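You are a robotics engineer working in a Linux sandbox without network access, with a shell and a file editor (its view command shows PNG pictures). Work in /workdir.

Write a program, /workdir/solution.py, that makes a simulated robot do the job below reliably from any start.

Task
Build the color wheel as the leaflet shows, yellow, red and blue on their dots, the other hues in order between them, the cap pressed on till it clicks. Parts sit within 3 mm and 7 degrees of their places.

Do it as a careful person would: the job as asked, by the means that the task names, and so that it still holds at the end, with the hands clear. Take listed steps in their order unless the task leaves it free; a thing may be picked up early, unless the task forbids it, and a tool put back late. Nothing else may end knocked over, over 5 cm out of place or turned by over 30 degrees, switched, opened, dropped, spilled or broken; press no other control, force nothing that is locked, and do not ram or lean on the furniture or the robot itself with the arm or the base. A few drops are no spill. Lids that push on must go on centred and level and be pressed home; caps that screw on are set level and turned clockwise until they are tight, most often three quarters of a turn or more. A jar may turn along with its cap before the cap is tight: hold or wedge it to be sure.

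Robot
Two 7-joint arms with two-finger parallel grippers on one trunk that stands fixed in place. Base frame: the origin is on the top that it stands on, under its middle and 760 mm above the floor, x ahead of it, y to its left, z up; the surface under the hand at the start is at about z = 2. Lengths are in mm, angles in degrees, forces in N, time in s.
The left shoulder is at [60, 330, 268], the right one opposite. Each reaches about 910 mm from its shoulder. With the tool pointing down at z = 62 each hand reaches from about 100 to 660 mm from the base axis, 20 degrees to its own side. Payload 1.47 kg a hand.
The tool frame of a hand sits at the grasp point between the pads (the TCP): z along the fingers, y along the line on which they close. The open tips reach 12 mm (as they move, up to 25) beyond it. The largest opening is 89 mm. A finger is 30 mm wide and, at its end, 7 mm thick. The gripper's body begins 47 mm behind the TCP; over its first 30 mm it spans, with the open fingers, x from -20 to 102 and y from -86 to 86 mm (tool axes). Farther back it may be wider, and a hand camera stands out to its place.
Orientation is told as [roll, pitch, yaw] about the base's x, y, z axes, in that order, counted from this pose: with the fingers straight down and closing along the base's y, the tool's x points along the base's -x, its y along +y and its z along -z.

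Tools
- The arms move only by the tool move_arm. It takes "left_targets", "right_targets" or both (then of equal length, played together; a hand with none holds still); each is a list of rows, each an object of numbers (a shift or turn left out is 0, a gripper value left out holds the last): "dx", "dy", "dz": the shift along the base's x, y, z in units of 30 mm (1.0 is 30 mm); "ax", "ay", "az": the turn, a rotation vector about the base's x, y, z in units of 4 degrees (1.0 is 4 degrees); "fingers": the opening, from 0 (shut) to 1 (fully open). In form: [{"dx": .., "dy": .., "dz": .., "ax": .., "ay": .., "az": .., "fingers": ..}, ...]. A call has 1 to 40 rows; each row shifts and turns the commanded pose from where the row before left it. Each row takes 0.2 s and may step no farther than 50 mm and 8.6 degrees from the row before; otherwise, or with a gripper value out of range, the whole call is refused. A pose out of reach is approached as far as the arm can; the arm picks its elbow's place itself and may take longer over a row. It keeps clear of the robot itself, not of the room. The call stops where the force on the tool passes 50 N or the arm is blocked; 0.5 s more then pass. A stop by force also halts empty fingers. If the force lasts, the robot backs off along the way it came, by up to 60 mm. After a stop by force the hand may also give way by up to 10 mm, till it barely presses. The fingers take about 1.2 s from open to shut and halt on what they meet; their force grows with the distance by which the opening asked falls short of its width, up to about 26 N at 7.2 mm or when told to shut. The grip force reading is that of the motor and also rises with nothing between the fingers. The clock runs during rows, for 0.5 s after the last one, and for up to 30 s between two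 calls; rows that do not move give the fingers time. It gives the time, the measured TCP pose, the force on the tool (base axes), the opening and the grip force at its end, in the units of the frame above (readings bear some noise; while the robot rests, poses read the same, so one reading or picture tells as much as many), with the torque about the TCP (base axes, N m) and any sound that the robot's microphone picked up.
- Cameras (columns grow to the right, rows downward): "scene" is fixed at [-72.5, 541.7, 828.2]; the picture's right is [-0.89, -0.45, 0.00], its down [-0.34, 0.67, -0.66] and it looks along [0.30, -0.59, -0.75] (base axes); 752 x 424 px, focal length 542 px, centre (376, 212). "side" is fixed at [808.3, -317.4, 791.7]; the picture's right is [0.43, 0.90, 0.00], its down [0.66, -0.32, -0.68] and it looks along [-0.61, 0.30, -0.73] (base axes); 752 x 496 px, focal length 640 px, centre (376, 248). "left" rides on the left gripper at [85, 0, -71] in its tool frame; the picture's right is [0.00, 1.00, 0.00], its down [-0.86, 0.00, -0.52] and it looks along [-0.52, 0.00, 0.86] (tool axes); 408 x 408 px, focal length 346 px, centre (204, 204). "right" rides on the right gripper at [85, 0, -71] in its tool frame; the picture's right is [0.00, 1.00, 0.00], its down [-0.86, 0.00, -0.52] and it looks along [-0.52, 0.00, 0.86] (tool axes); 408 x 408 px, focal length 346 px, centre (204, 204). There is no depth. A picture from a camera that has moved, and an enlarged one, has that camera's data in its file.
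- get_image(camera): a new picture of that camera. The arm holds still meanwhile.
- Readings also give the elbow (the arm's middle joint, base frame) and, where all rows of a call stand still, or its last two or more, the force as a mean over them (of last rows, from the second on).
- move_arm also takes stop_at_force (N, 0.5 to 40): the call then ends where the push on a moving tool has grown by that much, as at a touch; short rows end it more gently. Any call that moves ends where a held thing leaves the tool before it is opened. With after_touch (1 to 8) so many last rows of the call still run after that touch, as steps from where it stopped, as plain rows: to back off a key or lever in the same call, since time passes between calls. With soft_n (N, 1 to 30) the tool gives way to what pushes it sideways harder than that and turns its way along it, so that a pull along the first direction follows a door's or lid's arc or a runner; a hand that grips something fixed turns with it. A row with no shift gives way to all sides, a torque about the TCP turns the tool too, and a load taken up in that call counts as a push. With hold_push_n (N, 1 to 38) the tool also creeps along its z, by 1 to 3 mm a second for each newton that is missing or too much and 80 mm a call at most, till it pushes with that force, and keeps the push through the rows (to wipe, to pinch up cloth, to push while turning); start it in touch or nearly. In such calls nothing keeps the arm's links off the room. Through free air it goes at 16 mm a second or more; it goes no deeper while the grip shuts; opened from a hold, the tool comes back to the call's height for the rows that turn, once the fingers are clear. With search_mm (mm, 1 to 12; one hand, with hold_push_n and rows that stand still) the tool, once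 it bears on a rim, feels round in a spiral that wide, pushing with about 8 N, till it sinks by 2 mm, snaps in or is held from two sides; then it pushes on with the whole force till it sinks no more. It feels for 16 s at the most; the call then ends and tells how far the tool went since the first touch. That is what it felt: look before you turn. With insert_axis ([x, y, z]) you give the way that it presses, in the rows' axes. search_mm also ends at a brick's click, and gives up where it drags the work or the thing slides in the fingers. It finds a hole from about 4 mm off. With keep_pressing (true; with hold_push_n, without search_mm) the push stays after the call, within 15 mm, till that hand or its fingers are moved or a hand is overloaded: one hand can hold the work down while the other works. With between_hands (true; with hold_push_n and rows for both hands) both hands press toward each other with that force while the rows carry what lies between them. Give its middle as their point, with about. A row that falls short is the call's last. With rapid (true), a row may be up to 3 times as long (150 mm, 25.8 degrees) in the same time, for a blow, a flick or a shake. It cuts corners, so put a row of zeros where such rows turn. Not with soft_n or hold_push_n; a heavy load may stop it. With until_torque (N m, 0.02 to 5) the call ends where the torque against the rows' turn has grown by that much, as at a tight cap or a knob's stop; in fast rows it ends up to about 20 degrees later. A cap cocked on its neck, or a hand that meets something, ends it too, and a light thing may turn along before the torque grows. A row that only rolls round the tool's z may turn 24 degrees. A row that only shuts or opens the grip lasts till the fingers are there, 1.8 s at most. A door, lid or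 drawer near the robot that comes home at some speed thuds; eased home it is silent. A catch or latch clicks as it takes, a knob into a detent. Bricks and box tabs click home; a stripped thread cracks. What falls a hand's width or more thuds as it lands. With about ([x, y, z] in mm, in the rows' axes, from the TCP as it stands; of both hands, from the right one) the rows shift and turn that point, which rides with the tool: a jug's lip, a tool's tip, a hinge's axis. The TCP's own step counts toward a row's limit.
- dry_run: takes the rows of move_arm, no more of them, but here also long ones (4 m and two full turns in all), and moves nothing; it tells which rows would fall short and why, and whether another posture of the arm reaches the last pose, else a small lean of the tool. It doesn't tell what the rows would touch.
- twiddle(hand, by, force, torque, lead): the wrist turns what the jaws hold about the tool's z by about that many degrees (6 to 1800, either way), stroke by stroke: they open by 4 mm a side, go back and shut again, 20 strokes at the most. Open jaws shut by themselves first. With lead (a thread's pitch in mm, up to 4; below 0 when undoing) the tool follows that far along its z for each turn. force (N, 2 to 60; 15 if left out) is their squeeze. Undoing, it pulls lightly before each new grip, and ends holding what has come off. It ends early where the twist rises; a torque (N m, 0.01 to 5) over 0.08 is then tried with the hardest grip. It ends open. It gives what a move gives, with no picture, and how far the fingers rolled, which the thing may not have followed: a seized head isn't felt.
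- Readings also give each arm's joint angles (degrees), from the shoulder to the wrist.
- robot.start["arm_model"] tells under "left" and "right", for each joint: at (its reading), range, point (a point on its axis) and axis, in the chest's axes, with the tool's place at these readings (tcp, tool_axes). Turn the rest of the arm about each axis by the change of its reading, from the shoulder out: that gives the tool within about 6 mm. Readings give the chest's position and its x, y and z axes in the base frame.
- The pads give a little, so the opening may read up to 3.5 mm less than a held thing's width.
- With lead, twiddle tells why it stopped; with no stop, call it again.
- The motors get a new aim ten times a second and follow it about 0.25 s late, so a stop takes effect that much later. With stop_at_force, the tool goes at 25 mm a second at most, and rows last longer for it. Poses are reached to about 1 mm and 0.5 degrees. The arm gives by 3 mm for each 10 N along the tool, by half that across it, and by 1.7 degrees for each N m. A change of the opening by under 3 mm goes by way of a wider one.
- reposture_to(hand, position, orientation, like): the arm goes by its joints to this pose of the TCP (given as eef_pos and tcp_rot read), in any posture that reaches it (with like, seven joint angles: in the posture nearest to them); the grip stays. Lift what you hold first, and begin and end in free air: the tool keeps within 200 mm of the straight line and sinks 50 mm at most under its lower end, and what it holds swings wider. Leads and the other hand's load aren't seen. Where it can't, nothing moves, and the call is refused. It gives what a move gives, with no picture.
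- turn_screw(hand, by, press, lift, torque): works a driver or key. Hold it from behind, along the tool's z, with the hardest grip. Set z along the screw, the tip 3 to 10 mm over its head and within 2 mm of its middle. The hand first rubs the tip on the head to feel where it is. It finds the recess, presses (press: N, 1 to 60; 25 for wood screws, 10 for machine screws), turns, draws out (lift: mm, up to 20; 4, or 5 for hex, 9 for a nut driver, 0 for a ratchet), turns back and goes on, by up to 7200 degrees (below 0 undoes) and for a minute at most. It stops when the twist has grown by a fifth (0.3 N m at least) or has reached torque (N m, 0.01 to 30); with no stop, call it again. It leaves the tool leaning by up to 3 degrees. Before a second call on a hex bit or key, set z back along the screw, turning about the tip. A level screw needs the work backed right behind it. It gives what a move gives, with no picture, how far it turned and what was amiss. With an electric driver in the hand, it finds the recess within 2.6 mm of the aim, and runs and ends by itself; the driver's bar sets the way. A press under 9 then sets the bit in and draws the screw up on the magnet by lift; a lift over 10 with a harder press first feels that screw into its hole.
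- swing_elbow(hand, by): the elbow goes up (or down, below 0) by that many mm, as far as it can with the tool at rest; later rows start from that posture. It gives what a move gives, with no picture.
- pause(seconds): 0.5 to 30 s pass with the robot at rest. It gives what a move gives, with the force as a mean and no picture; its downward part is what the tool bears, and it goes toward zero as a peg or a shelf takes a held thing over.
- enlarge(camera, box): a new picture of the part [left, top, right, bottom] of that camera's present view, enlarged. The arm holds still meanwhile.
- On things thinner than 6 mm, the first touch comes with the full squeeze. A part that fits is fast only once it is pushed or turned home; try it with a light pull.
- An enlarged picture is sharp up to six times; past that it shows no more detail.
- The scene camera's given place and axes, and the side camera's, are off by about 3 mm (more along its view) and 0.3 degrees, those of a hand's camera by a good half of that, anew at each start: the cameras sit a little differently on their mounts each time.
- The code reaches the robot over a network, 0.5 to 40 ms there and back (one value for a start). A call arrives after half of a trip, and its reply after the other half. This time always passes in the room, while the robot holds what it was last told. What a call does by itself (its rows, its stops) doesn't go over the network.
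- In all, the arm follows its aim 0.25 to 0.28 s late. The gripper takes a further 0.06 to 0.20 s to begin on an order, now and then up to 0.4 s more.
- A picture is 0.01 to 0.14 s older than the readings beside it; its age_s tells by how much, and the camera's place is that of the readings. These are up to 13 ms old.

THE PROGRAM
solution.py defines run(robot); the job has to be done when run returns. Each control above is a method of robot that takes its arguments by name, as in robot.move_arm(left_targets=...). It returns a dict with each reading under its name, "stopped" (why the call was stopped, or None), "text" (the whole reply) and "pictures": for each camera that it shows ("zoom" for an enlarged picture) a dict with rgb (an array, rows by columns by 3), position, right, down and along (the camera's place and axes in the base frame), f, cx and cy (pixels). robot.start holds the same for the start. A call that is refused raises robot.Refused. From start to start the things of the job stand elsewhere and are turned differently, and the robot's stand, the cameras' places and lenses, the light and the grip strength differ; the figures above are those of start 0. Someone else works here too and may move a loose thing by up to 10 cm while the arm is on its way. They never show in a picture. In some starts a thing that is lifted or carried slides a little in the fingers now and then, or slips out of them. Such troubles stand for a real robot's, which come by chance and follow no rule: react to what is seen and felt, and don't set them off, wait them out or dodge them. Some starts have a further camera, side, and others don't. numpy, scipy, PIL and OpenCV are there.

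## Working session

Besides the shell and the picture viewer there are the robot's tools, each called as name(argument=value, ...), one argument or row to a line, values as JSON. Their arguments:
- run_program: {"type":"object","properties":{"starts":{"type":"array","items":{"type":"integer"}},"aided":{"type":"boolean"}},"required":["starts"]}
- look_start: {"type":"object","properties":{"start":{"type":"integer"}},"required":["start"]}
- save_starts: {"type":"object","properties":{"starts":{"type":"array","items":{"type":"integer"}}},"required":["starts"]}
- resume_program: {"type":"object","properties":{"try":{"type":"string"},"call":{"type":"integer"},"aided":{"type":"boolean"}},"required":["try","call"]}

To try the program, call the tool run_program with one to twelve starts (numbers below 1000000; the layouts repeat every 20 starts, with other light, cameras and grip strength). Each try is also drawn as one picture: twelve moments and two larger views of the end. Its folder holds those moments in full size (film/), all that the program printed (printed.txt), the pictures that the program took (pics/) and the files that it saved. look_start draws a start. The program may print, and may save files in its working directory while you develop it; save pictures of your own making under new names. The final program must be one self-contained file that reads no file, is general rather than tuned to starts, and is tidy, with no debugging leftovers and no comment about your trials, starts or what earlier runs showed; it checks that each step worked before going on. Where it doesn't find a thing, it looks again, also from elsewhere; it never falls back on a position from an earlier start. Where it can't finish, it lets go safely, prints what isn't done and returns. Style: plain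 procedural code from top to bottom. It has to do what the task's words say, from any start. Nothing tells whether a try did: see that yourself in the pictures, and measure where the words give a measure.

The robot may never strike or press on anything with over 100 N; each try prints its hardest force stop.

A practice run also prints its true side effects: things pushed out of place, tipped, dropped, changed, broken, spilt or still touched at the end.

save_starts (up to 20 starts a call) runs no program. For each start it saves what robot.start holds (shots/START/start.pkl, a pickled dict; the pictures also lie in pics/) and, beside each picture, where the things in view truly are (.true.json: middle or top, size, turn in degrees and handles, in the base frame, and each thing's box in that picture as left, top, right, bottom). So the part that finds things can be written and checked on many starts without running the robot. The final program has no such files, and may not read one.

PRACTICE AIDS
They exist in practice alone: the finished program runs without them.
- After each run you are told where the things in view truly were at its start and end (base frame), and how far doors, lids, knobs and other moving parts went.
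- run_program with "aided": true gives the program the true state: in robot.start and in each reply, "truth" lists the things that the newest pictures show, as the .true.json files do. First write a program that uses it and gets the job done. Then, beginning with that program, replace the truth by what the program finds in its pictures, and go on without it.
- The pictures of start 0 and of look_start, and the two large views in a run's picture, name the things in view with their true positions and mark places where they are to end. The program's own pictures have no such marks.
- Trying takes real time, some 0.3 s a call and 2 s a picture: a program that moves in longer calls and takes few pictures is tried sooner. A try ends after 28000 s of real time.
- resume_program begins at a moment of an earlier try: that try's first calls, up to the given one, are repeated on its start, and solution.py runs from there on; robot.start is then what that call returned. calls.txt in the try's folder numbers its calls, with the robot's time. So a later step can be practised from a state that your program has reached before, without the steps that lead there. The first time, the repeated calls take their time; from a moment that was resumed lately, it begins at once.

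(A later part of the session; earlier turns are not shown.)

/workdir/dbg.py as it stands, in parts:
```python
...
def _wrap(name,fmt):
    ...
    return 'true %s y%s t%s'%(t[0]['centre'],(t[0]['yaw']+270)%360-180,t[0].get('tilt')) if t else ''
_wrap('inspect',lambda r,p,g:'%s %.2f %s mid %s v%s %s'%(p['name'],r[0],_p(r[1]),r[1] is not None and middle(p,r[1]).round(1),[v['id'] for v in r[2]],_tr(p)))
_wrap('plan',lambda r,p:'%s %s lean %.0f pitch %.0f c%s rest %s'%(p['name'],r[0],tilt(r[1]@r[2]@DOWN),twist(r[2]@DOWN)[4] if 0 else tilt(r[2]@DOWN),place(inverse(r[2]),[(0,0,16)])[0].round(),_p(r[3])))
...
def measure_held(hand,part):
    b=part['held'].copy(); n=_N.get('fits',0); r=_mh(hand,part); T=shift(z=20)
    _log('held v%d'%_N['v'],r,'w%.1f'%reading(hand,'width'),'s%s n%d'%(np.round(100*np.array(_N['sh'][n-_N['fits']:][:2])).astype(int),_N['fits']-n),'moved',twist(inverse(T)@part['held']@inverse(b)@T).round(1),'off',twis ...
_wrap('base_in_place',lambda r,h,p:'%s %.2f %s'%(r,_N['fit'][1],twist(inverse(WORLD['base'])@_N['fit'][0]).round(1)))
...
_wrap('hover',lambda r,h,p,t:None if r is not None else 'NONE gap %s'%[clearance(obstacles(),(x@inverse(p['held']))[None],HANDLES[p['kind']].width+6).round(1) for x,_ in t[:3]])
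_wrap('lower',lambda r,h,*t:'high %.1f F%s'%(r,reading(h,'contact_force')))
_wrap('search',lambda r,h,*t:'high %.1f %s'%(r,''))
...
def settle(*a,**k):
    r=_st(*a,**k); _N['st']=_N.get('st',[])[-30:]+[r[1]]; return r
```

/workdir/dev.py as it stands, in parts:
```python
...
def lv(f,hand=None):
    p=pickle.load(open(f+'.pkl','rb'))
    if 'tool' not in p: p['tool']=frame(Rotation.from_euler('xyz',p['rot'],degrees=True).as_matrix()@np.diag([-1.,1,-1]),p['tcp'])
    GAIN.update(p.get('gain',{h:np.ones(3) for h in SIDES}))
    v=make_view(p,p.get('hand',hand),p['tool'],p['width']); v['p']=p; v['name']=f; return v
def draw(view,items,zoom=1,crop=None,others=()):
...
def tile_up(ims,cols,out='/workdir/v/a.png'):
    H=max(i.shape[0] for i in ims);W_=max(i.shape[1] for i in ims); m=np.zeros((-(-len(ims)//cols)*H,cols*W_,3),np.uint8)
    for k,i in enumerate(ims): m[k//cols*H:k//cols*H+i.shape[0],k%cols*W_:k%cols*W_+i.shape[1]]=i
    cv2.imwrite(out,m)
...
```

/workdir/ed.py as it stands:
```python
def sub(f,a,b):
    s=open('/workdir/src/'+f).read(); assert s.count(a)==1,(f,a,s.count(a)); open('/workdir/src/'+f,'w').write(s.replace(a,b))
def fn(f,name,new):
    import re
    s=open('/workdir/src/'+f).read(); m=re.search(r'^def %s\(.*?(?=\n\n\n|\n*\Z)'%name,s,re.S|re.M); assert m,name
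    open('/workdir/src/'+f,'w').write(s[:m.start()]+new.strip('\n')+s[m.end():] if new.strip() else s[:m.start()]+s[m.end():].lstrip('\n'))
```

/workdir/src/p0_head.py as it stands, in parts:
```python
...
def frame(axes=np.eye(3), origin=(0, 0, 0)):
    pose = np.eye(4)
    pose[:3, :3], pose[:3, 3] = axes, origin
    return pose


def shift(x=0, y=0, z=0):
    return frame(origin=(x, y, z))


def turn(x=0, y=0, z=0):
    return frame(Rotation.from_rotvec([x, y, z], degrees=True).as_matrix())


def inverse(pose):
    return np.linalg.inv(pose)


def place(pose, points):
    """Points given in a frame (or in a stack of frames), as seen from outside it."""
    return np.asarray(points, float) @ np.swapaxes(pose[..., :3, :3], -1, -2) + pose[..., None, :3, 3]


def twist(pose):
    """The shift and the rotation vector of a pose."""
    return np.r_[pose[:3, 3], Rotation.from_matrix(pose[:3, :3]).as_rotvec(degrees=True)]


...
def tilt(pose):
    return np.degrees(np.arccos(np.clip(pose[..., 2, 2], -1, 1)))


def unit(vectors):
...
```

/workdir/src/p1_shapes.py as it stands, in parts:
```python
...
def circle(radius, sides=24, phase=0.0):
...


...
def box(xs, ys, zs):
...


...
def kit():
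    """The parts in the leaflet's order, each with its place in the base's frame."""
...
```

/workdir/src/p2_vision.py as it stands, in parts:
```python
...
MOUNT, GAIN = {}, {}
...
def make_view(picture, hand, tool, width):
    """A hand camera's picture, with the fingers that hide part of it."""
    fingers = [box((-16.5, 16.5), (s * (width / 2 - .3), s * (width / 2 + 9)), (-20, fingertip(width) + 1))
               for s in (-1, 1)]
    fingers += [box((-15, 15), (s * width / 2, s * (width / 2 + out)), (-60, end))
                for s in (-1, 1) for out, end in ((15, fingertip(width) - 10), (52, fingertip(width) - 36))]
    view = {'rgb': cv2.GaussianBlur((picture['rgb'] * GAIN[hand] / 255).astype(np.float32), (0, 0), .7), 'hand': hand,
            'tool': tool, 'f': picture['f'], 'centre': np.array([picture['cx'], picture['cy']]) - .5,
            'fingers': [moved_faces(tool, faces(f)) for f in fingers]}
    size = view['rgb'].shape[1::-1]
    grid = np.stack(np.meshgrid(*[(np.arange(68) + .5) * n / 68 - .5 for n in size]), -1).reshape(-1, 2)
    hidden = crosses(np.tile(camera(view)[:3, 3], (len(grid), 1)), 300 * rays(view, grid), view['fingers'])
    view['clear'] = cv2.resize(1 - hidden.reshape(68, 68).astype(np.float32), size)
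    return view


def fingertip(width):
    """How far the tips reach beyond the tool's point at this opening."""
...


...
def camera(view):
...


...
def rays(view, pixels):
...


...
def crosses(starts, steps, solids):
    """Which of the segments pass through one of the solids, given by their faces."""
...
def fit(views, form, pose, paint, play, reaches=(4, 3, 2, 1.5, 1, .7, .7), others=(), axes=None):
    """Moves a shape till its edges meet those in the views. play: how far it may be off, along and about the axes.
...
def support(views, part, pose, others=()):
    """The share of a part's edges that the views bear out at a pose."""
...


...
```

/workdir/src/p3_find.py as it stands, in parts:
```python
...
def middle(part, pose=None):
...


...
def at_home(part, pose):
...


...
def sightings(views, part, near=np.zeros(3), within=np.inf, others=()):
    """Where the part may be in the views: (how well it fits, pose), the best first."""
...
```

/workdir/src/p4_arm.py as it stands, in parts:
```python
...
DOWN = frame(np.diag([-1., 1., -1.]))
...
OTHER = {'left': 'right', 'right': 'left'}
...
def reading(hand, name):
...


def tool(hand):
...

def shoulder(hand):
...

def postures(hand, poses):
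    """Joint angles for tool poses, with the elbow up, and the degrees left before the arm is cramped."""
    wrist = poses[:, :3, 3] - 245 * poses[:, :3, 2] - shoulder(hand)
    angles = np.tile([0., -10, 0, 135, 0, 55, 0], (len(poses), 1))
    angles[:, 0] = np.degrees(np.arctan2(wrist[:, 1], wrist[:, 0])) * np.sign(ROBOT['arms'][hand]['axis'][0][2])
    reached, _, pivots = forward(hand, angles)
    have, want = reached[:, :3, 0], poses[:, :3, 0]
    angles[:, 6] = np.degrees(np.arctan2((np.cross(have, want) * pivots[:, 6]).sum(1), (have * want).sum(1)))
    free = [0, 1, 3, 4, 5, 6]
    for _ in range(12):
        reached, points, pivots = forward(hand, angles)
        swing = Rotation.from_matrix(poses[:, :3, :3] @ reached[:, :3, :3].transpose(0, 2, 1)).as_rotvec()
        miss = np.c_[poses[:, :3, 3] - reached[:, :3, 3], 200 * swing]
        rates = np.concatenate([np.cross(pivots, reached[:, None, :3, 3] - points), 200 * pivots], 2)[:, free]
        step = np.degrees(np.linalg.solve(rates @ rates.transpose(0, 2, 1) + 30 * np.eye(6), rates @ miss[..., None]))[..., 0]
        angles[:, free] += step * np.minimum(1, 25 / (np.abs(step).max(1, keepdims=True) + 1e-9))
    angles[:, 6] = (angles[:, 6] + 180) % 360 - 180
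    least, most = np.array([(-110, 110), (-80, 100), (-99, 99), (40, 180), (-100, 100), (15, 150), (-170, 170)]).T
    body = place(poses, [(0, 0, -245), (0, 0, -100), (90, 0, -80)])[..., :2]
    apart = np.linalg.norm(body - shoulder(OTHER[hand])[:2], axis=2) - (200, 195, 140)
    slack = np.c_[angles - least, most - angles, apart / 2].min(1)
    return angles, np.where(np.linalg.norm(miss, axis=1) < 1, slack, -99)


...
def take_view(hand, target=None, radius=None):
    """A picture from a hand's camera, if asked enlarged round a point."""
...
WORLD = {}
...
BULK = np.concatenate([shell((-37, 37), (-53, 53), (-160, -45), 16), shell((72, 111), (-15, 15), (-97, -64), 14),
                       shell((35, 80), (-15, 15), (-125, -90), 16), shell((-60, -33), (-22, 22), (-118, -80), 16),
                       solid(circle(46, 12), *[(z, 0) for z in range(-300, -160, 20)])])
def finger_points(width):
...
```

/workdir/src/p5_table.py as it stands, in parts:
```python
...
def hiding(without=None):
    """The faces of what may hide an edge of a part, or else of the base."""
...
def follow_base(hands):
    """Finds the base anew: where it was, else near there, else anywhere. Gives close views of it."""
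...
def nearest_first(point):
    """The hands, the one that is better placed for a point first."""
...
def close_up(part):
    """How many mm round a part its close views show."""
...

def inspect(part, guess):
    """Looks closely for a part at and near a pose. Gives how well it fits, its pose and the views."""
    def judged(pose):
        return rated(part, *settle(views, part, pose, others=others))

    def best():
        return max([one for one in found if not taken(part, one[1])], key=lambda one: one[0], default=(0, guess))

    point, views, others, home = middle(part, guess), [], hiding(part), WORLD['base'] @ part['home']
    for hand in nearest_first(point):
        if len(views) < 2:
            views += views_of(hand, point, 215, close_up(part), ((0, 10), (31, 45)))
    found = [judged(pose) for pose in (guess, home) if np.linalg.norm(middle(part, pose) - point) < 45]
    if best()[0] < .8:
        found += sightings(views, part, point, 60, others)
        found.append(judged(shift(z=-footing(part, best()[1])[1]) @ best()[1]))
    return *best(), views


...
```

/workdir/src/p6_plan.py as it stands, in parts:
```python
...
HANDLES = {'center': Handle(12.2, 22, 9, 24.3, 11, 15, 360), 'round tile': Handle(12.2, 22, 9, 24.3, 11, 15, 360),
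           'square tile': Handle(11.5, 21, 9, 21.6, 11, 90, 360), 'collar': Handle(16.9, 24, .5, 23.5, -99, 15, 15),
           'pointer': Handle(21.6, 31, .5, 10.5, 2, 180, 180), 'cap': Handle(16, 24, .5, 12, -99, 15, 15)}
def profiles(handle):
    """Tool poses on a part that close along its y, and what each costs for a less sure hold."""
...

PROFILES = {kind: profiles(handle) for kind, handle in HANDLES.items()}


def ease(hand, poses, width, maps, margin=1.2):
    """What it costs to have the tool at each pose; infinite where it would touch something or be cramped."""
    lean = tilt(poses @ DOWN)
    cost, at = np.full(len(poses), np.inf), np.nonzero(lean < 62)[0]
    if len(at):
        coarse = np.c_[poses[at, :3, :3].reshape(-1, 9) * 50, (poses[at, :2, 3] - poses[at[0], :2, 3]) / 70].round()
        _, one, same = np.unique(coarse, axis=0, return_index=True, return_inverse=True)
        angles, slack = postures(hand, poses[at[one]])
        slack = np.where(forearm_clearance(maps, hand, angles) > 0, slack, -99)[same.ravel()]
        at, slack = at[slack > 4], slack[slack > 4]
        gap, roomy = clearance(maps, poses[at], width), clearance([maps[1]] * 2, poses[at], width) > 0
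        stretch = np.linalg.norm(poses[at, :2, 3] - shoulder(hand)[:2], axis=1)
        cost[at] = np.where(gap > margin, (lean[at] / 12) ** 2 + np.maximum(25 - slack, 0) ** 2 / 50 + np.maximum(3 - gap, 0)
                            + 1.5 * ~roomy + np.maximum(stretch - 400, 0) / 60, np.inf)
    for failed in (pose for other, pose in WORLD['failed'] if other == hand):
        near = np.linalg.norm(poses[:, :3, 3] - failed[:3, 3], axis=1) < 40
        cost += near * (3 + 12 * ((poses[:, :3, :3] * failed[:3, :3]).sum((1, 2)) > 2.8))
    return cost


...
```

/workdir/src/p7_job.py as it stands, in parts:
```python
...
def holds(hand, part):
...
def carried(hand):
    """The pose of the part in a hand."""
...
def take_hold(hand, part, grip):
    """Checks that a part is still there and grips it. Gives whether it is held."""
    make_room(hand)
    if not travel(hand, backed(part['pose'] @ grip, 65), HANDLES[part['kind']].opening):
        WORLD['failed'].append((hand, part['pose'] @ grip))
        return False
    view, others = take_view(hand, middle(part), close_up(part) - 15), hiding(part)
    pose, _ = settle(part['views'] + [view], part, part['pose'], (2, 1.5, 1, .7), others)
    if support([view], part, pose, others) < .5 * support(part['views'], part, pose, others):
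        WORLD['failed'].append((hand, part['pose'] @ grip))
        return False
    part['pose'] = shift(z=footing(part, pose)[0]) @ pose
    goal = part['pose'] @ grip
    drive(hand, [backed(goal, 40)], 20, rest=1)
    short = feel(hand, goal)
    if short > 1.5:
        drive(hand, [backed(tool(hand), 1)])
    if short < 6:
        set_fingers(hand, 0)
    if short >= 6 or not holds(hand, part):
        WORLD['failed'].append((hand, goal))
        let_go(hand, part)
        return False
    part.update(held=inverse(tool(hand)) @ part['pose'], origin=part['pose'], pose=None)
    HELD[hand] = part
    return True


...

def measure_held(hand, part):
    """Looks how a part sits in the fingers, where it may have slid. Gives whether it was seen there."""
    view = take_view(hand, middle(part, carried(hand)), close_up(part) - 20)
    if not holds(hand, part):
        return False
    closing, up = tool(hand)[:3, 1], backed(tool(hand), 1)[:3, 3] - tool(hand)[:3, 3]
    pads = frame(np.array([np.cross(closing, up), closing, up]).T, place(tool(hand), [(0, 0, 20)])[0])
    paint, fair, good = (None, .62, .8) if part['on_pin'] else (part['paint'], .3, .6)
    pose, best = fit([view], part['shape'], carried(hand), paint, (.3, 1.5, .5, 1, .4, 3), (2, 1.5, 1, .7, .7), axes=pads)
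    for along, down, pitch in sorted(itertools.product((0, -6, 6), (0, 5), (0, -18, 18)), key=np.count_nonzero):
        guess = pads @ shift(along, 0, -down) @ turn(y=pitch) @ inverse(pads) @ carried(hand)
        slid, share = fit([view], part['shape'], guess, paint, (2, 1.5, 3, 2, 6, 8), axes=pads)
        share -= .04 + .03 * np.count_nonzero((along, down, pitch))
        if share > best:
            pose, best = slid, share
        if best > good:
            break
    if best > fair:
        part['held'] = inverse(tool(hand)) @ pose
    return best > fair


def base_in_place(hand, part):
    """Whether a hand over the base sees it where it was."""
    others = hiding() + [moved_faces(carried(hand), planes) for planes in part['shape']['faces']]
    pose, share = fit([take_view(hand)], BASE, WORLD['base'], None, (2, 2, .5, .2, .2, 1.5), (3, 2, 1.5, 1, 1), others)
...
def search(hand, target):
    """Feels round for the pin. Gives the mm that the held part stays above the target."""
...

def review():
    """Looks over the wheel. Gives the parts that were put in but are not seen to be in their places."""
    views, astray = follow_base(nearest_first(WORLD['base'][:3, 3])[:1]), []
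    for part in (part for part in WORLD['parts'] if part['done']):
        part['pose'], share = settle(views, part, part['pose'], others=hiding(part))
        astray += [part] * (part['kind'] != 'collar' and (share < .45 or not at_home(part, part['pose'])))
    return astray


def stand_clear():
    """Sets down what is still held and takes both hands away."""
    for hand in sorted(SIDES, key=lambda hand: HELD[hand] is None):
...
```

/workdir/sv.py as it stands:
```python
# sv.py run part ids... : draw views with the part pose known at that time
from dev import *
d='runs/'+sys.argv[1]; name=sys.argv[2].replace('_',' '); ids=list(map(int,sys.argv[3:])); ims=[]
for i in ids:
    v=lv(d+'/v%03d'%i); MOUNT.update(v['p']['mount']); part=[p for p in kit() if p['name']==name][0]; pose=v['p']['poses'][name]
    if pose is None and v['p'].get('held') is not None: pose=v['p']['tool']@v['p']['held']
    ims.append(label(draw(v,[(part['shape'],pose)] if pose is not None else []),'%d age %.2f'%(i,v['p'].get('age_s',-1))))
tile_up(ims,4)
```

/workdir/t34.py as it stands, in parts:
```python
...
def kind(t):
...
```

View /workdir/v/a.png

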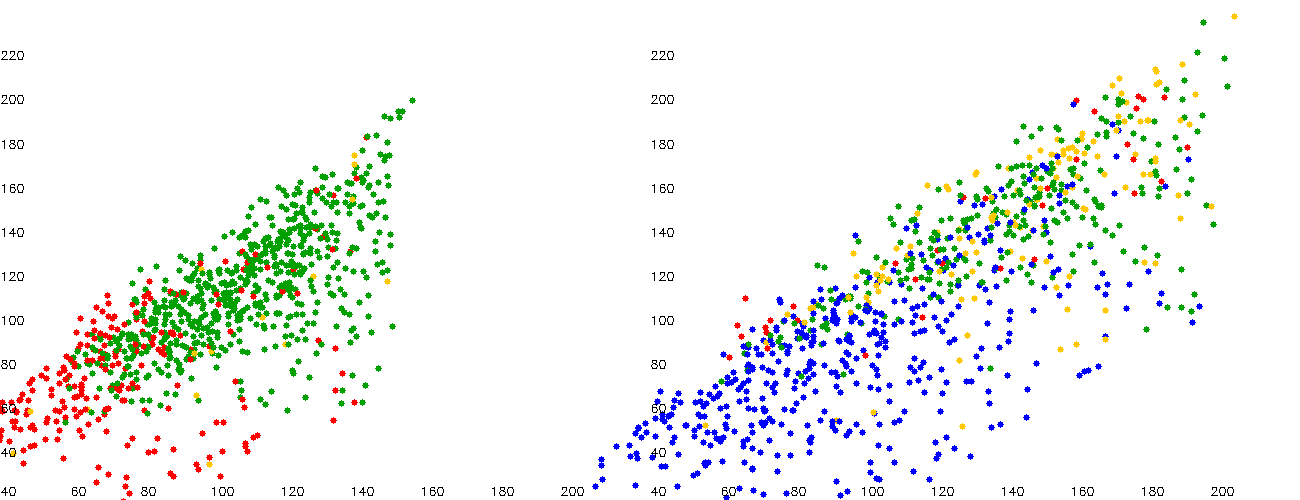

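```bash
cd /workdir && python - <<'E'
import sys; sys.path.insert(0,'/workdir')
from t34 import *
im=np.full((520,1500,3),255,np.uint8)
E=[d for d in D if d[0]=='left']; n=0
for d in E:
    P=d[2]; c=kind(d[5])
    if 'joint' in c: continue
    m=re.search(r"row 2: the arm would meet the robot's body; short by ([\d.]+) mm and ([\d.]+)",d[5]); first='row 1:' in d[5]
    for pose,bad in ((shift(z=60)@P,first),(P,bool(m) and '+none' in c)):
        if pose is P and (first and not bad or (m and not bad)): continue
        F=place(pose,finger_points(22)); r=np.linalg.norm(F[:,:2]-(60,330),axis=1); f=F[r.argmin()]
        bulk=np.linalg.norm(place(pose,BULK)[...,:2]-(60,330),axis=1).min()
        if bulk<68: continue
        col=(0,0,255) if bad else (0,160,0)
        cv2.circle(im,(int((r.min()-40)*4),int(500-f[2]*2)),3,col,-1)
        cv2.circle(im,(int(600+(f[0]-60)*1.7),int(260-(f[1]-330)*1.7)),3 if bad else 2,col,-1)
        tcp=np.linalg.norm(pose[:2,3]-(60,330))
        cv2.circle(im,(int(950+(tcp-60)*4),int(500-pose[2,3]*2)),3,col,-1)
        if bad and r.min()>100 and n<6: n+=1; print(f.round(),d[3].round(),d[5][:200])
for a in range(40,160,20): cv2.putText(im,str(a),(int((a-40)*4),515),0,.4,(0,0,0)); cv2.putText(im,str(a+20),(950+int((a-40)*4),515),0,.4,(0,0,0))
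for b in range(0,240,40): cv2.putText(im,str(b),(0,int(500-b*2)),0,.4,(0,0,0))
cv2.imwrite('/workdir/v/a.png',im)
E
```

```text
[ 72. 186. 150.] [  90.   13.    0.  139.   -2.   87. -138.] left hand would fall short: row 1, 2 (row 1: the arm would meet the robot's body; short by 31.0 mm and 21.0 degrees; another posture of the arm reaches the last pose)
[113. 455. 268.] [-109.  -49.    0.  173.   23.   77.  122.] left hand would fall short: row 1, 2 (row 1: the arm would meet the robot's body; short by 168.0 mm and 63.0 degrees; another posture of the arm reaches the last pose)
[108. 227. 192.] [  90.  -33.    0.  169.   -6.   68. -129.] left hand would fall short: row 1, 2 (row 1: the arm would meet the robot's body; short by 64.0 mm and 50.0 degrees; another posture of the arm reaches the last pose)
[195. 347. 231.] [-48. -48.   0. 171.  18.  75. 123.] left hand would fall short: row 1, 2 (row 1: the arm would meet the robot's body; short by 41.0 mm and 44.0 degrees; another posture of the arm reaches the last pose)
[122. 214. 188.] [  93.   -6.    0.  150.  -15.   88. -120.] left hand would fall short: row 1, 2 (row 1: the arm would meet the robot's body; short by 30.0 mm and 31.0 degrees; another posture of the arm reaches the last pose)
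[ 72. 439. 143.] [-104.  -12.    0.  159.    8.   75.  -31.] left hand would fall short: row 1, 2 (row 1: the arm would meet the robot's body; short by 174.0 mm and 58.0 degrees; another posture of the arm reaches the last pose)
```

View /workdir/v/a.png

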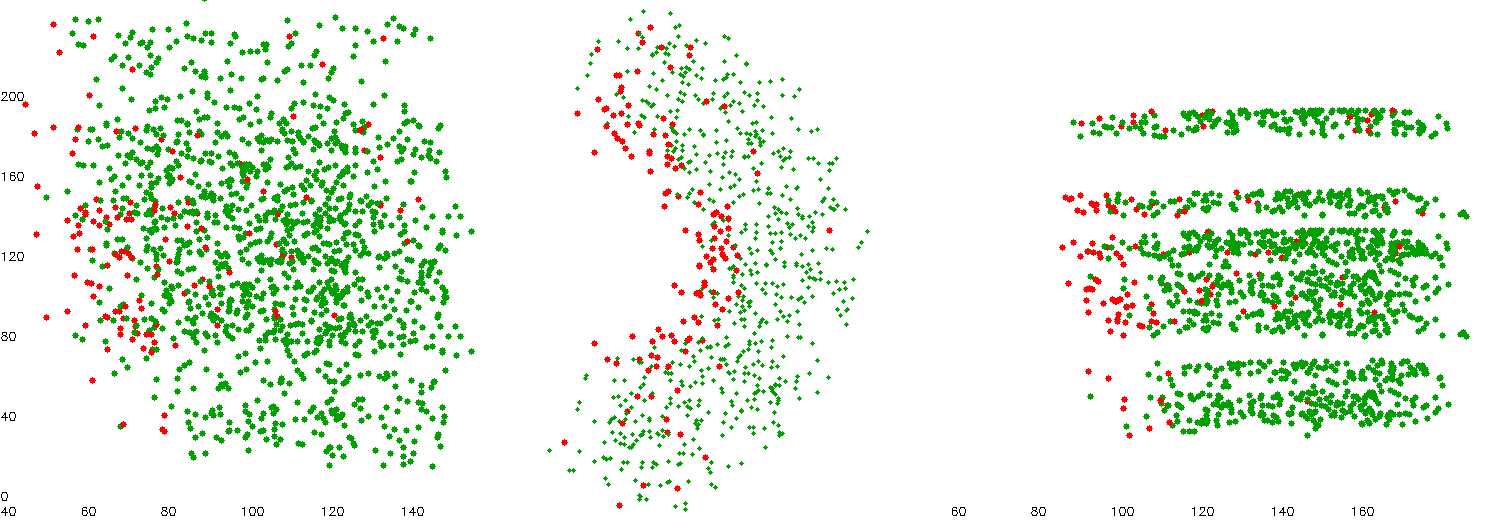

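```bash
cd /workdir && cat > t35.py <<'E'
from t34 import *
def data(hand,word):
    P=[];y=[]
    for d in D:
        if d[0]!=hand: continue
        c=kind(d[5])
        if c=='ok': P+=[d[2],shift(z=60)@d[2]]; y+=[0,0]
        elif word in c and '+none' in c: P.append(d[2]); y.append(1)
    return np.array(P),np.array(y,bool)
for hand,word in (('left','body'),('right','other arm')):
    P,y=data(hand,word); print(hand,len(y),y.sum())
    G=box(range(-60,121,10),range(0,71,10),list(range(-260,-120,20))+list(range(-120,31,10)))
    r=np.minimum(*[np.linalg.norm(place(P,G*(1,s,1))[...,:2]-(60,330),axis=2) for s in (1,-1)])
    left=y.copy()
    for it in range(6):
        thr=np.sort(r[~y],0)[1]; gain=((r<thr)&left[:,None]).sum(0); k=gain.argmax()
        left&=~(r[:,k]<thr[k]); print(' ',G[k],'r<%.0f'%thr[k],'explains',gain[k],'left',left.sum())
E
python t35.py
```

```text
left 1461 165
  [ 10.   0. -20.] r<109 explains 80 left 85
  [-20.  20.  10.] r<75 explains 21 left 64
  [ 80.   0. -80.] r<92 explains 18 left 46
  [  0.  50. -40.] r<84 explains 9 left 37
  [-60.  30.  30.] r<36 explains 5 left 32
  [-20.  40.  30.] r<54 explains 5 left 27
right 842 296
  [   0.    0. -140.] r<167 explains 199 left 97
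  [ 30.  10. -90.] r<142 explains 26 left 71
  [  50.   60. -100.] r<103 explains 9 left 62
  [ 0. 20. 30.] r<77 explains 8 left 54
  [ -60.   40. -200.] r<113 explains 4 left 50
  [120.   0. -80.] r<90 explains 4 left 46
```

```bash
cd /workdir && cat > t36.py <<'E'
from t34 import *
exec(open('t35.py').read().split('for hand,word')[0].split('\n',1)[1])
G=np.array([(0,0,z) for z in (25,0,-20,-40,-60,-100,-140,-200,-245)]+[(85,0,-75)],float)
for hand,word in (('left','body'),('right','other arm')):
    P,y=data(hand,word); W=place(P,G); r=np.linalg.norm(W[...,:2]-(60,330),axis=2)
    print(hand,'least r of OK poses by height band of the point')
    for lo,hi in ((0,45),(45,70),(70,100),(100,140),(140,180),(180,230),(230,300),(300,500)):
        print('  %3d-%3d'%(lo,hi),*['%4.0f'%np.sort(r[m,k])[0] if (m:=(~y)&(W[:,k,2]>lo)&(W[:,k,2]<=hi)).sum()>15 else '   -' for k in range(len(G))])
    for lim in ([(0,0,0,104),(0,0,-20,110),(85,0,-75,100)],[(0,0,0,108),(0,0,-20,114),(0,0,-60,120),(85,0,-75,104)],[(0,0,0,112),(0,0,-20,118),(0,0,-60,124),(85,0,-75,108)],[(0,0,0,112),(0,0,-100,175),(0,0,-245,200),(85,0,-75,140)],[(0,0,-100,195),(0,0,-245,200),(90,0,-80,140)]):
        lim=np.array(lim,float); bad=(np.linalg.norm(place(P,lim[:,:3])[...,:2]-(60,330),axis=2)<lim[:,3]).any(1); print('   missed',(y&~bad).sum(),'lost',(~y&bad).sum())
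T=shift(171.1,329.8,8.6)@turn(y=-28.3)
for g,c in zip(*PROFILES['round tile']):
    p=T@g; 
    if tilt(p@DOWN)<62 and p[0,2]<-.1: print('lean %.0f'%tilt(p@DOWN),c.round(1),np.linalg.norm(place(p,G)[:,:2]-(60,330),axis=1).round(),p[2,3].round())
E
python t36.py
```

```text
left least r of OK poses by height band of the point
    0- 45   83  104    -    -    -    -    -    -    -    -
   45- 70   89   95  105  123    -    -    -    -    -  139
   70-100   83  104  114  114  128    -    -    -    -  128
  100-140   81   95  105  120  124  141  196    -    -  105
  140-180   81  110  110  114  124  141  157  239    -   92
  180-230    -   99  110  114  119  131  156  186  209   92
  230-300    -    -    -  121  119  131  137  181  201   90
  300-500    -    -    -    -    -    -  137  145  152    -
   missed 25 lost 38
   missed 17 lost 62
   missed 10 lost 98
   missed 6 lost 470
   missed 3 lost 732
right least r of OK poses by height band of the point
    0- 45   81  115    -    -    -    -    -    -    -    -
   45- 70   93   96  123  139    -    -    -    -    -    -
   70-100  101  107  107  118  138    -    -    -    -  190
  100-140   81   96  119  126  130  152  207    -    -  103
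  140-180  105  107  107  118  130  150  167  249    -  107
  180-230    -  119  128  138  133  150  167  189  276  103
  230-300    -    -    -    -  168  168  167  173  178  153
  300-500    -    -    -    -    -    -  183  173  175    -
   missed 141 lost 2
   missed 123 lost 6
   missed 110 lost 10
   missed 27 lost 66
   missed 18 lost 132
lean 17 3.3 [ 91.  98. 104. 110. 116. 127. 139. 156. 169.  39.] 47.0
lean 32 3.5 [ 92. 105. 115. 126. 136. 157. 178. 210. 233.  72.] 48.0
lean 47 3.5 [ 91. 109. 123. 138. 152. 182. 211. 254. 287. 105.] 44.0
lean 62 3.6 [ 90. 112. 130. 148. 165. 200. 236. 288. 328. 138.] 41.0
```

```bash
cd /workdir && cat > t37.py <<'E'
from dev import *
import re
def all_held(d):
    out=[];name=None
    for l in open(d+'/log.txt'):
        m=re.search(r'\] plan (.*?) (left|right) lean',l)
        if m: name=m[1]
        m=re.search(r'\] held v(\d+) \w+ w[\d.]+ s\[ *(\d+)',l)
        if m: out.append((name,int(m[1]),int(m[2])))
    return out
rows=[]
for d in sys.argv[1:]:
    H=[h for h in all_held('runs/'+d) if 'tile' in h[0] or 'center' in h[0]]
    for name,i,s in [h for k,h in enumerate(H) if h[2]<75 or k%8==0]:
        v=lv('runs/'+d+'/v%03d'%i); MOUNT.update(v['p']['mount']); part=[p for p in kit() if p['name']==name][0]
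        T=v['p']['tool']; pose=T@v['p']['held']
        closing=T[:3,1]; up=unit(np.array([0,0,1])-closing[2]*closing)
        pads=frame(np.array([np.cross(closing, up), closing, up]).T, place(T, [(0, 0, 20)])[0])
        t='%s %s %d'%(d[9:],name,i)
        for paint in (part['paint'],None):
            p0,s0=fit([v],part['shape'],pose,paint,(.3,1.5,.5,1,.4,3),(2,1.5,1,.7,.7),axes=pads); far=0
            for a,b,c in itertools.product((0,-6,6),(0,5),(0,-18,18)):
                p,sh=fit([v],part['shape'],pads@shift(a,0,-b)@turn(y=c)@inverse(pads)@pose,paint,(2,1.5,3,2,6,8),axes=pads)
                if np.abs(place(p,part['shape']['corners'])-place(p0,part['shape']['corners'])).max()>3: far=max(far,sh)
            t+=' | %.2f far %.2f'%(s0,far)
        print(t,flush=True)
E
(OMP_NUM_THREADS=1 python t37.py 020_start15 > /tmp/a.txt & OMP_NUM_THREADS=1 python t37.py 020_start17 020_start3 > /tmp/b.txt; wait); cat /tmp/a.txt /tmp/b.txt; python sv.py 020_start15 yellow_tile 71 73 76 86
```

```text
15 blue center piece 25 | 0.92 far 0.25 | 0.98 far 0.76
15 yellow center piece 45 | 0.58 far 0.50 | 0.98 far 0.72
15 yellow center piece 46 | 0.61 far 0.49 | 0.99 far 0.75
15 yellow center piece 47 | 0.61 far 0.45 | 0.99 far 0.76
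15 red tile 61 | 0.66 far 0.66 | 0.94 far 0.95
15 yellow tile 71 | 0.63 far 0.68 | 0.95 far 0.90
15 yellow tile 73 | 0.54 far 0.63 | 0.96 far 0.88
15 yellow tile 74 | 0.39 far 0.59 | 0.82 far 0.97
15 yellow tile 75 | 0.62 far 0.57 | 0.86 far 0.95
15 yellow tile 76 | 0.59 far 0.62 | 0.87 far 0.95
15 yellow tile 77 | 0.63 far 0.86 | 0.59 far 0.97
15 yellow tile 80 | 0.90 far 0.81 | 0.98 far 0.88
15 yellow tile 86 | 0.65 far 0.67 | 0.94 far 0.98
15 orange tile 109 | 0.86 far 0.39 | 0.94 far 0.73
15 lime tile 125 | 0.96 far 0.94 | 0.98 far 0.98
15 lime tile 132 | 0.64 far 0.69 | 0.96 far 0.96
15 lime tile 136 | 0.92 far 0.90 | 0.97 far 0.97
15 teal tile 147 | 0.71 far 0.69 | 0.96 far 0.80
15 teal tile 152 | 0.72 far 0.70 | 0.96 far 0.80
15 teal tile 156 | 0.71 far 0.70 | 0.97 far 0.82
15 indigo tile 167 | 0.74 far 0.72 | 0.90 far 0.87
15 magenta tile 183 | 0.88 far 0.79 | 0.94 far 0.75
15 magenta tile 191 | 0.86 far 0.81 | 0.94 far 0.89
15 magenta tile 204 | 0.87 far 0.83 | 0.97 far 0.96
15 vermilion tile 218 | 0.88 far 0.76 | 0.96 far 0.79
17 blue center piece 22 | 0.94 far 0.55 | 0.98 far 0.75
17 red center piece 60 | 0.89 far 0.89 | 0.99 far 0.94
17 blue tile 81 | 0.94 far 0.96 | 0.98 far 0.97
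17 yellow tile 99 | 0.67 far 0.71 | 0.99 far 0.97
17 green tile 107 | 0.89 far 0.83 | 0.93 far 0.93
17 lime tile 133 | 0.90 far 0.92 | 0.97 far 0.95
17 magenta tile 159 | 0.85 far 0.79 | 0.97 far 0.90
17 vermilion tile 174 | 0.83 far 0.80 | 0.90 far 0.89
3 blue center piece 22 | 0.98 far 0.35 | 0.98 far 0.71
3 yellow center piece 44 | 0.62 far 0.47 | 0.94 far 0.71
3 yellow center piece 45 | 0.62 far 0.49 | 0.94 far 0.72
3 red tile 61 | 0.60 far 0.63 | 0.87 far 0.89
3 red tile 64 | 0.78 far 0.77 | 0.98 far 0.86
3 yellow tile 70 | 0.71 far 0.71 | 0.94 far 0.88
3 yellow tile 72 | 0.57 far 0.53 | 0.95 far 0.92
3 violet tile 90 | 0.93 far 0.42 | 0.95 far 0.68
3 orange tile 106 | 0.90 far 0.25 | 0.96 far 0.72
3 teal tile 125 | 0.48 far 0.91 | 0.82 far 0.96
3 indigo tile 137 | 0.87 far 0.81 | 0.98 far 0.89
3 amber tile 164 | 0.85 far 0.85 | 0.99 far 0.98
```

View /workdir/v/a.png

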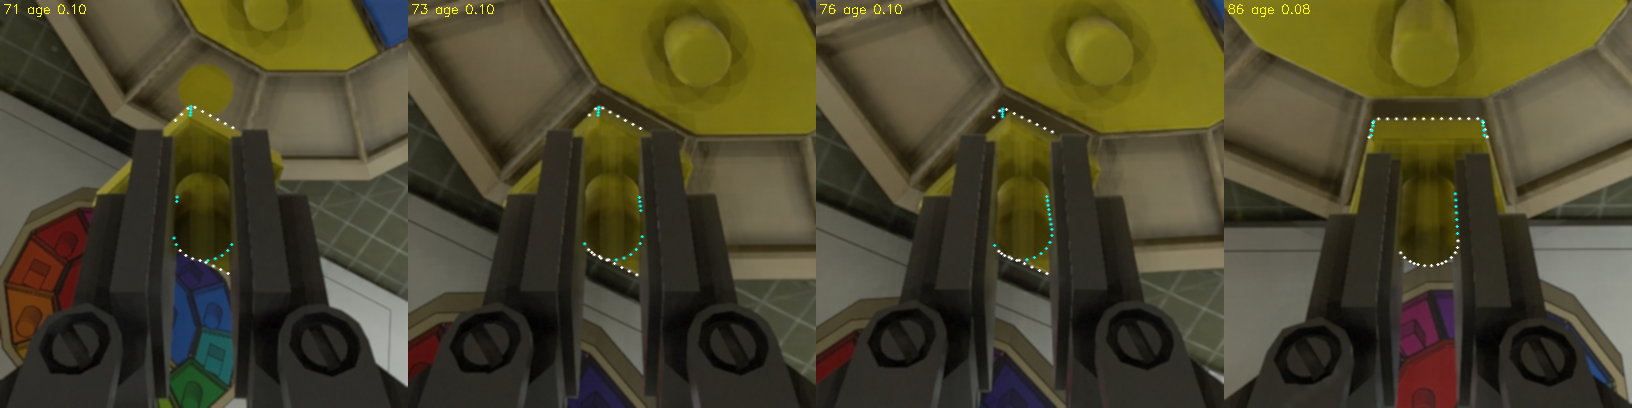

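```bash
cd /workdir && python - <<'E'
from ed import *
sub('p2_vision.py','''    fingers = [box((-16.5, 16.5), (s * (width / 2 - .3), s * (width / 2 + 9)), (-20, fingertip(width) + 1))
               for s in (-1, 1)]
    fingers += [box((-15, 15), (s * width / 2, s * (width / 2 + out)), (-60, end))
                for s in (-1, 1) for out, end in ((15, fingertip(width) - 10), (52, fingertip(width) - 36))]
''','''    fingers = [box((-half, half), (s * (width / 2 - .3), s * (width / 2 + out)), (-60, fingertip(width) - back))
               for s in (-1, 1) for half, out, back in ((16, 7.8, -.7), (11, 13.8, 11), (15, 52, 38))]
''')
E
python - <<'E'
from dev import *
ims=[]
for d,i in (('020_start15',71),('020_start15',86),('019_start7',32),('020_start3',26)):
    v=lv('runs/'+d+'/v%03d'%i); MOUNT.update(v['p']['mount']); v=lv('runs/'+d+'/v%03d'%i)
    im=draw(v,[]); g=np.stack(np.meshgrid(np.arange(408),np.arange(408)),-1).reshape(-1,2)
    h=crosses(np.tile(camera(v)[:3,3],(len(g),1)),300*rays(v,g),v['fingers']).reshape(408,408).astype(np.uint8)
    im[cv2.morphologyEx(h,cv2.MORPH_GRADIENT,np.ones((2,2)))>0]=(0,255,0); ims.append(im)
for i in (120,121,122,123):
    v=lv('runs/020_start3/v%03d'%i); MOUNT.update(v['p']['mount']); K={p['name']:p for p in kit()}
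    ims.append(draw(v,[(K[n]['shape'],p) for n,p in v['p']['poses'].items() if p is not None]))
tile_up(ims,4)
E
```

```text
(no output)
```

View /workdir/v/a.png

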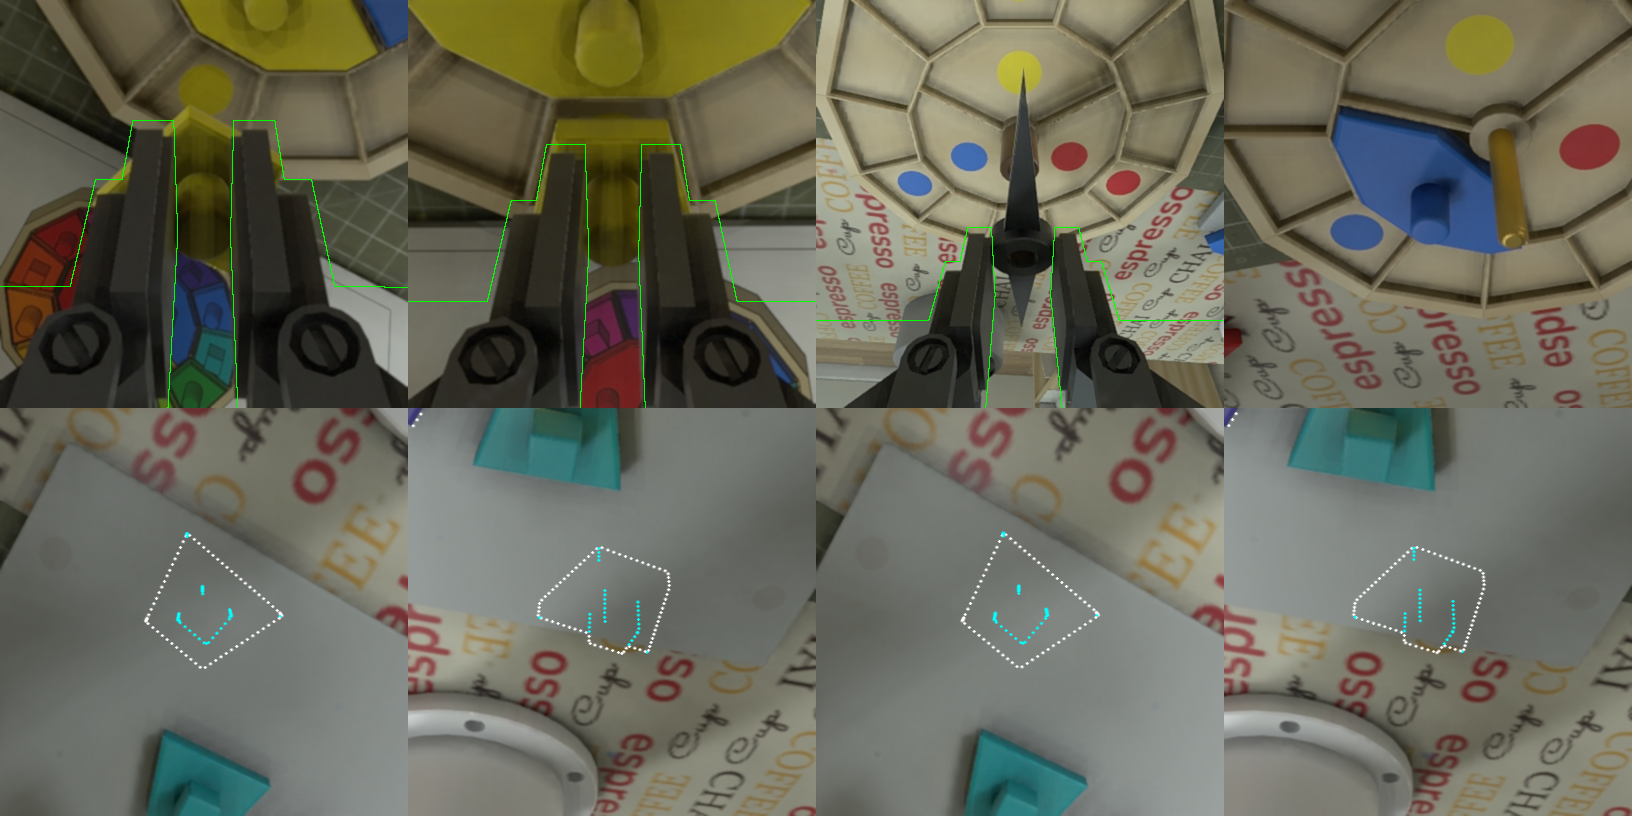

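```bash
cd /workdir && python - <<'E'
from ed import *
sub('p2_vision.py',"((16, 7.8, -.7), (11, 13.8, 11), (15, 52, 38))","((15.5, 7.5, 0), (10, 13.5, 12.5), (15, 52, 38))")
sub('p4_arm.py','''    body = place(poses, [(0, 0, -245), (0, 0, -100), (90, 0, -80)])[..., :2]
    apart = np.linalg.norm(body - shoulder(OTHER[hand])[:2], axis=2) - (200, 195, 140)
    slack = np.c_[angles - least, most - angles, apart / 2].min(1)
''','''    slack = np.c_[angles - least, most - angles, column_gap(hand, poses)].min(1)
''')
sub('p4_arm.py','def postures(hand, poses):','''def column_gap(hand, poses):
    """For each tool pose, the mm that are left before the hand is too near to either arm's column."""
    body = place(poses, [(0, 0, 0), (0, 0, -20), (0, 0, -100), (0, 0, -245), (85, 0, -75)])[..., :2]
    own, other = (np.linalg.norm(body - shoulder(one)[:2], axis=2) for one in (hand, OTHER[hand]))
    return np.minimum(own - (103, 114, 130, 140, 100), (other - (110, 125, 190, 200, 140)) / 2).min(1)


def postures(hand, poses):''')
sub('p6_plan.py','''        at, slack = at[slack > 4], slack[slack > 4]
''','''        slack = np.min([slack, column_gap(hand, poses[at]), column_gap(hand, backed(poses[at], APPROACH))], 0)
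        at, slack = at[slack > 4], slack[slack > 4]
''')
fn('p7_job.py','backed','')
sub('p6_plan.py','''PROFILES = {kind: profiles(handle) for kind, handle in HANDLES.items()}
''','''PROFILES = {kind: profiles(handle) for kind, handle in HANDLES.items()}
APPROACH = 65


def backed(poses, distance):
    """Tool poses drawn back from a grip, as near to straight up as the pads allow."""
    closing, drawn = poses[..., :3, 1], poses.copy()
    drawn[..., :3, 3] += distance * unit(np.array([0, 0, 1]) - closing[..., 2:] * closing)
    return drawn
''')
sub('p7_job.py',"backed(part['pose'] @ grip, 65)","backed(part['pose'] @ grip, APPROACH)")
fn('p7_job.py','measure_held','''
def measure_held(hand, part):
    """Looks how a part sits in the fingers, where it may have slid. Gives whether it was seen there."""
    def fitted(guess, play, reaches):
        pose = fit([view], part['shape'], guess, None if part['on_pin'] else part['paint'], play, reaches, axes=pads)[0]
        return pose, support([view], dict(part, paint=None), pose)

    view = take_view(hand, middle(part, carried(hand)), close_up(part) - 20)
    if not holds(hand, part):
        return False
    closing, up = tool(hand)[:3, 1], backed(tool(hand), 1)[:3, 3] - tool(hand)[:3, 3]
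    pads = frame(np.array([np.cross(closing, up), closing, up]).T, place(tool(hand), [(0, 0, 20)])[0])
    pose, best = fitted(carried(hand), (.3, 1.5, .5, 1, .4, 3), (2, 1.5, 1, .7, .7))
    for along, down, pitch in sorted(itertools.product((0, -6, 6), (0, 5), (0, -18, 18)), key=np.count_nonzero):
        if best > .87:
            break
        guess = pads @ shift(along, 0, -down) @ turn(y=pitch) @ inverse(pads) @ carried(hand)
        slid, share = fitted(guess, (2, 1.5, 3, 2, 6, 8), (4, 3, 2, 1.5, 1, .7, .7))
        share -= .05 + .03 * np.count_nonzero((along, down, pitch))
        if share > best:
            pose, best = slid, share
    if best > .62:
        part['held'] = inverse(tool(hand)) @ pose
    return best > .62
''')
sub('p5_table.py','def inspect(part, guess):','def inspect(part, guess, again=True):')
sub('p5_table.py','''    return *best(), views
''','''    share, pose = best()
    if again and share > .25 and np.linalg.norm((middle(part, pose) - point)[:2]) > 20:
        return inspect(part, pose, False)
    return share, pose, views
''')
sub('p5_table.py',"sightings(views, part, point, 60, others)","sightings(views, part, point, 80, others)")
fn('p7_job.py','review','''
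def review():
    """Looks over the wheel. Gives the parts that were put in but are not seen to be in their places."""
    views, astray = follow_base(nearest_first(WORLD['base'][:3, 3])[:1]), []
    for part in WORLD['parts']:
        if part['done'] and part['kind'] != 'collar':
            pose, share = settle(views, part, part['pose'], others=hiding(part))
            if share < .45 or not at_home(part, pose):
                astray.append(part)
    return astray
''')
s=open('/workdir/dbg.py').read()
s=s.replace("_wrap('inspect',lambda r,p,g:","_wrap('inspect',lambda r,p,*g:").replace("lambda r,h,*t:'high %.1f F%s'%(r,reading(h,'contact_force'))","lambda r,h,t,*a:'high %.1f off %s F%s'%(r,twist(inverse(t)@carried(h))[[0,1,5]],reading(h,'contact_force'))")
s=s.replace("[:2])).astype(int)","[1:4:2])).astype(int)")
open('/workdir/dbg.py','w').write(s)
E
python build.py dbg.py; grep -h "review\|press\|search\|inspect c[ao]\|inspect poi" runs/020_start{3,17}/log.txt | cut -c1-330
```

```text
1619 lines
[699 1024] review astray [] 0.5/0 0.4/0 0.6/1 0.7/0 0.6/0 0.9/0 1.2/0 0.7/0 0.2/0 0.4/0 0.6/0 0.3/1 0.5/0 0.1/0 0.2/0 s[81 88 84 86 75 85 88 81 79 80 81 78 61 79 69] (4.9s)
[708 1043] inspect collar 0.89 [ 216.9 -241.1    9.8] y6.0 t0.1 mid [ 216.9 -241.    21.6] v[172, 173]  
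[739 1088] inspect collar 0.84 [267.1  60.5  25.1] y-70.0 t0.1 mid [267.1  60.5  36.9] v[179, 180]  
[745 1098] inspect pointer 0.84 [ 266.9 -297.9   16.3] y-0.1 t0.0 mid [ 266.9 -297.9   21.7] v[181, 182]  
[774 1140] inspect pointer 0.84 [266.5  59.4  49.1] y2.3 t0.1 mid [266.5  59.4  54.5] v[187, 188]  (1.2s)
[780 1149] inspect cap 0.80 [ 317.8 -227.9   10.1] y-5.8 t0.0 mid [ 317.8 -227.9   17.7] v[189, 190]  
[806 1186] press True F[-0.4 -0.5 -1. ] z91.8 
[816 1199] inspect cap 0.81 [267.1  59.9  60.4] y-0.6 t0.1 mid [267.1  59.9  68. ] v[196, 197]  
[825 1213] review astray [] 0.6/0 0.5/0 0.4/0 0.6/0 0.8/0 0.7/0 0.5/0 0.8/0 0.4/0 0.5/0 0.2/0 0.3/1 0.5/0 0.5/0 0.5/1 2.3/0 0.8/3 0.7/0 s[79 83 70 85 83 53 80 83 72 78 80 78 80 78 61 53 71 73] (5.8s)
[818 1239] review astray [] 0.5/0 0.5/0 0.5/0 0.5/0 0.3/1 0.4/0 0.7/0 0.9/0 0.8/0 0.6/0 0.8/0 0.6/0 0.4/0 0.7/0 0.3/0 s[88 83 72 86 83 63 82 86 81 83 81 83 78 82 75] (4.2s)
[824 1252] inspect collar 0.60 [ 171.6 -550.9   10.3] y70.6 t90.3 mid [ 160.1 -548.1   10.3] v[195, 196]  (5.4s)
[830 1270] inspect collar 0.60 [ 171.4 -550.5   10.3] y60.8 t90.2 mid [ 160.  -547.8   10.3] v[197, 198]  (5.9s)
[844 1301] inspect collar 0.64 [ 148.5 -545.    10.2] y40.6 t88.0 mid [ 160.  -547.8   10.6] v[199, 200]  (8.9s)
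[850 1322] inspect collar 0.67 [ 171.8 -550.6   11.1] y40.4 t92.1 mid [ 160.3 -547.9   10.7] v[201, 202]  (6.0s)
[879 1383] inspect collar 0.75 [238.7  20.4  18.5] y-69.4 t90.2 mid [249.   26.2  18.5] v[206, 207]  (6.3s)
[908 1440] inspect collar 0.79 [ 268.1 -194.9   24.6] y5.5 t3.3 mid [ 268.6 -195.3   36.3] v[212, 213]  (8.3s)
[915 1459] inspect pointer 0.77 [ 266.5 -548.2   15.7] y-0.0 t0.1 mid [ 266.5 -548.2   21.1] v[214, 215]  (4.0s)
[969 1535] inspect pointer 0.86 [ 269.6 -195.3   48.4] y0.7 t0.2 mid [ 269.6 -195.3   53.8] v[226, 227]  (1.1s)
[976 1544] inspect cap 0.81 [ 304.8 -502.5   10. ] y-7.3 t0.0 mid [ 304.8 -502.5   17.6] v[228, 229]  
[1002 1574] press True F[-0.1  0.  -1.1] z91.6 
[1012 1589] inspect cap 0.93 [ 268.4 -195.6   60.2] y75.3 t0.1 mid [ 268.4 -195.6   67.8] v[237, 238]  
[1021 1603] review astray [] 0.8/0 0.6/0 0.5/0 0.5/0 0.3/1 0.3/0 0.6/0 1.0/0 0.7/0 0.6/0 0.7/0 0.5/0 0.3/0 0.7/0 0.2/0 1.6/0 0.4/0 0.5/0 s[89 84 76 86 83 65 82 84 80 82 82 81 77 80 72 63 76 78] (5.5s)
```

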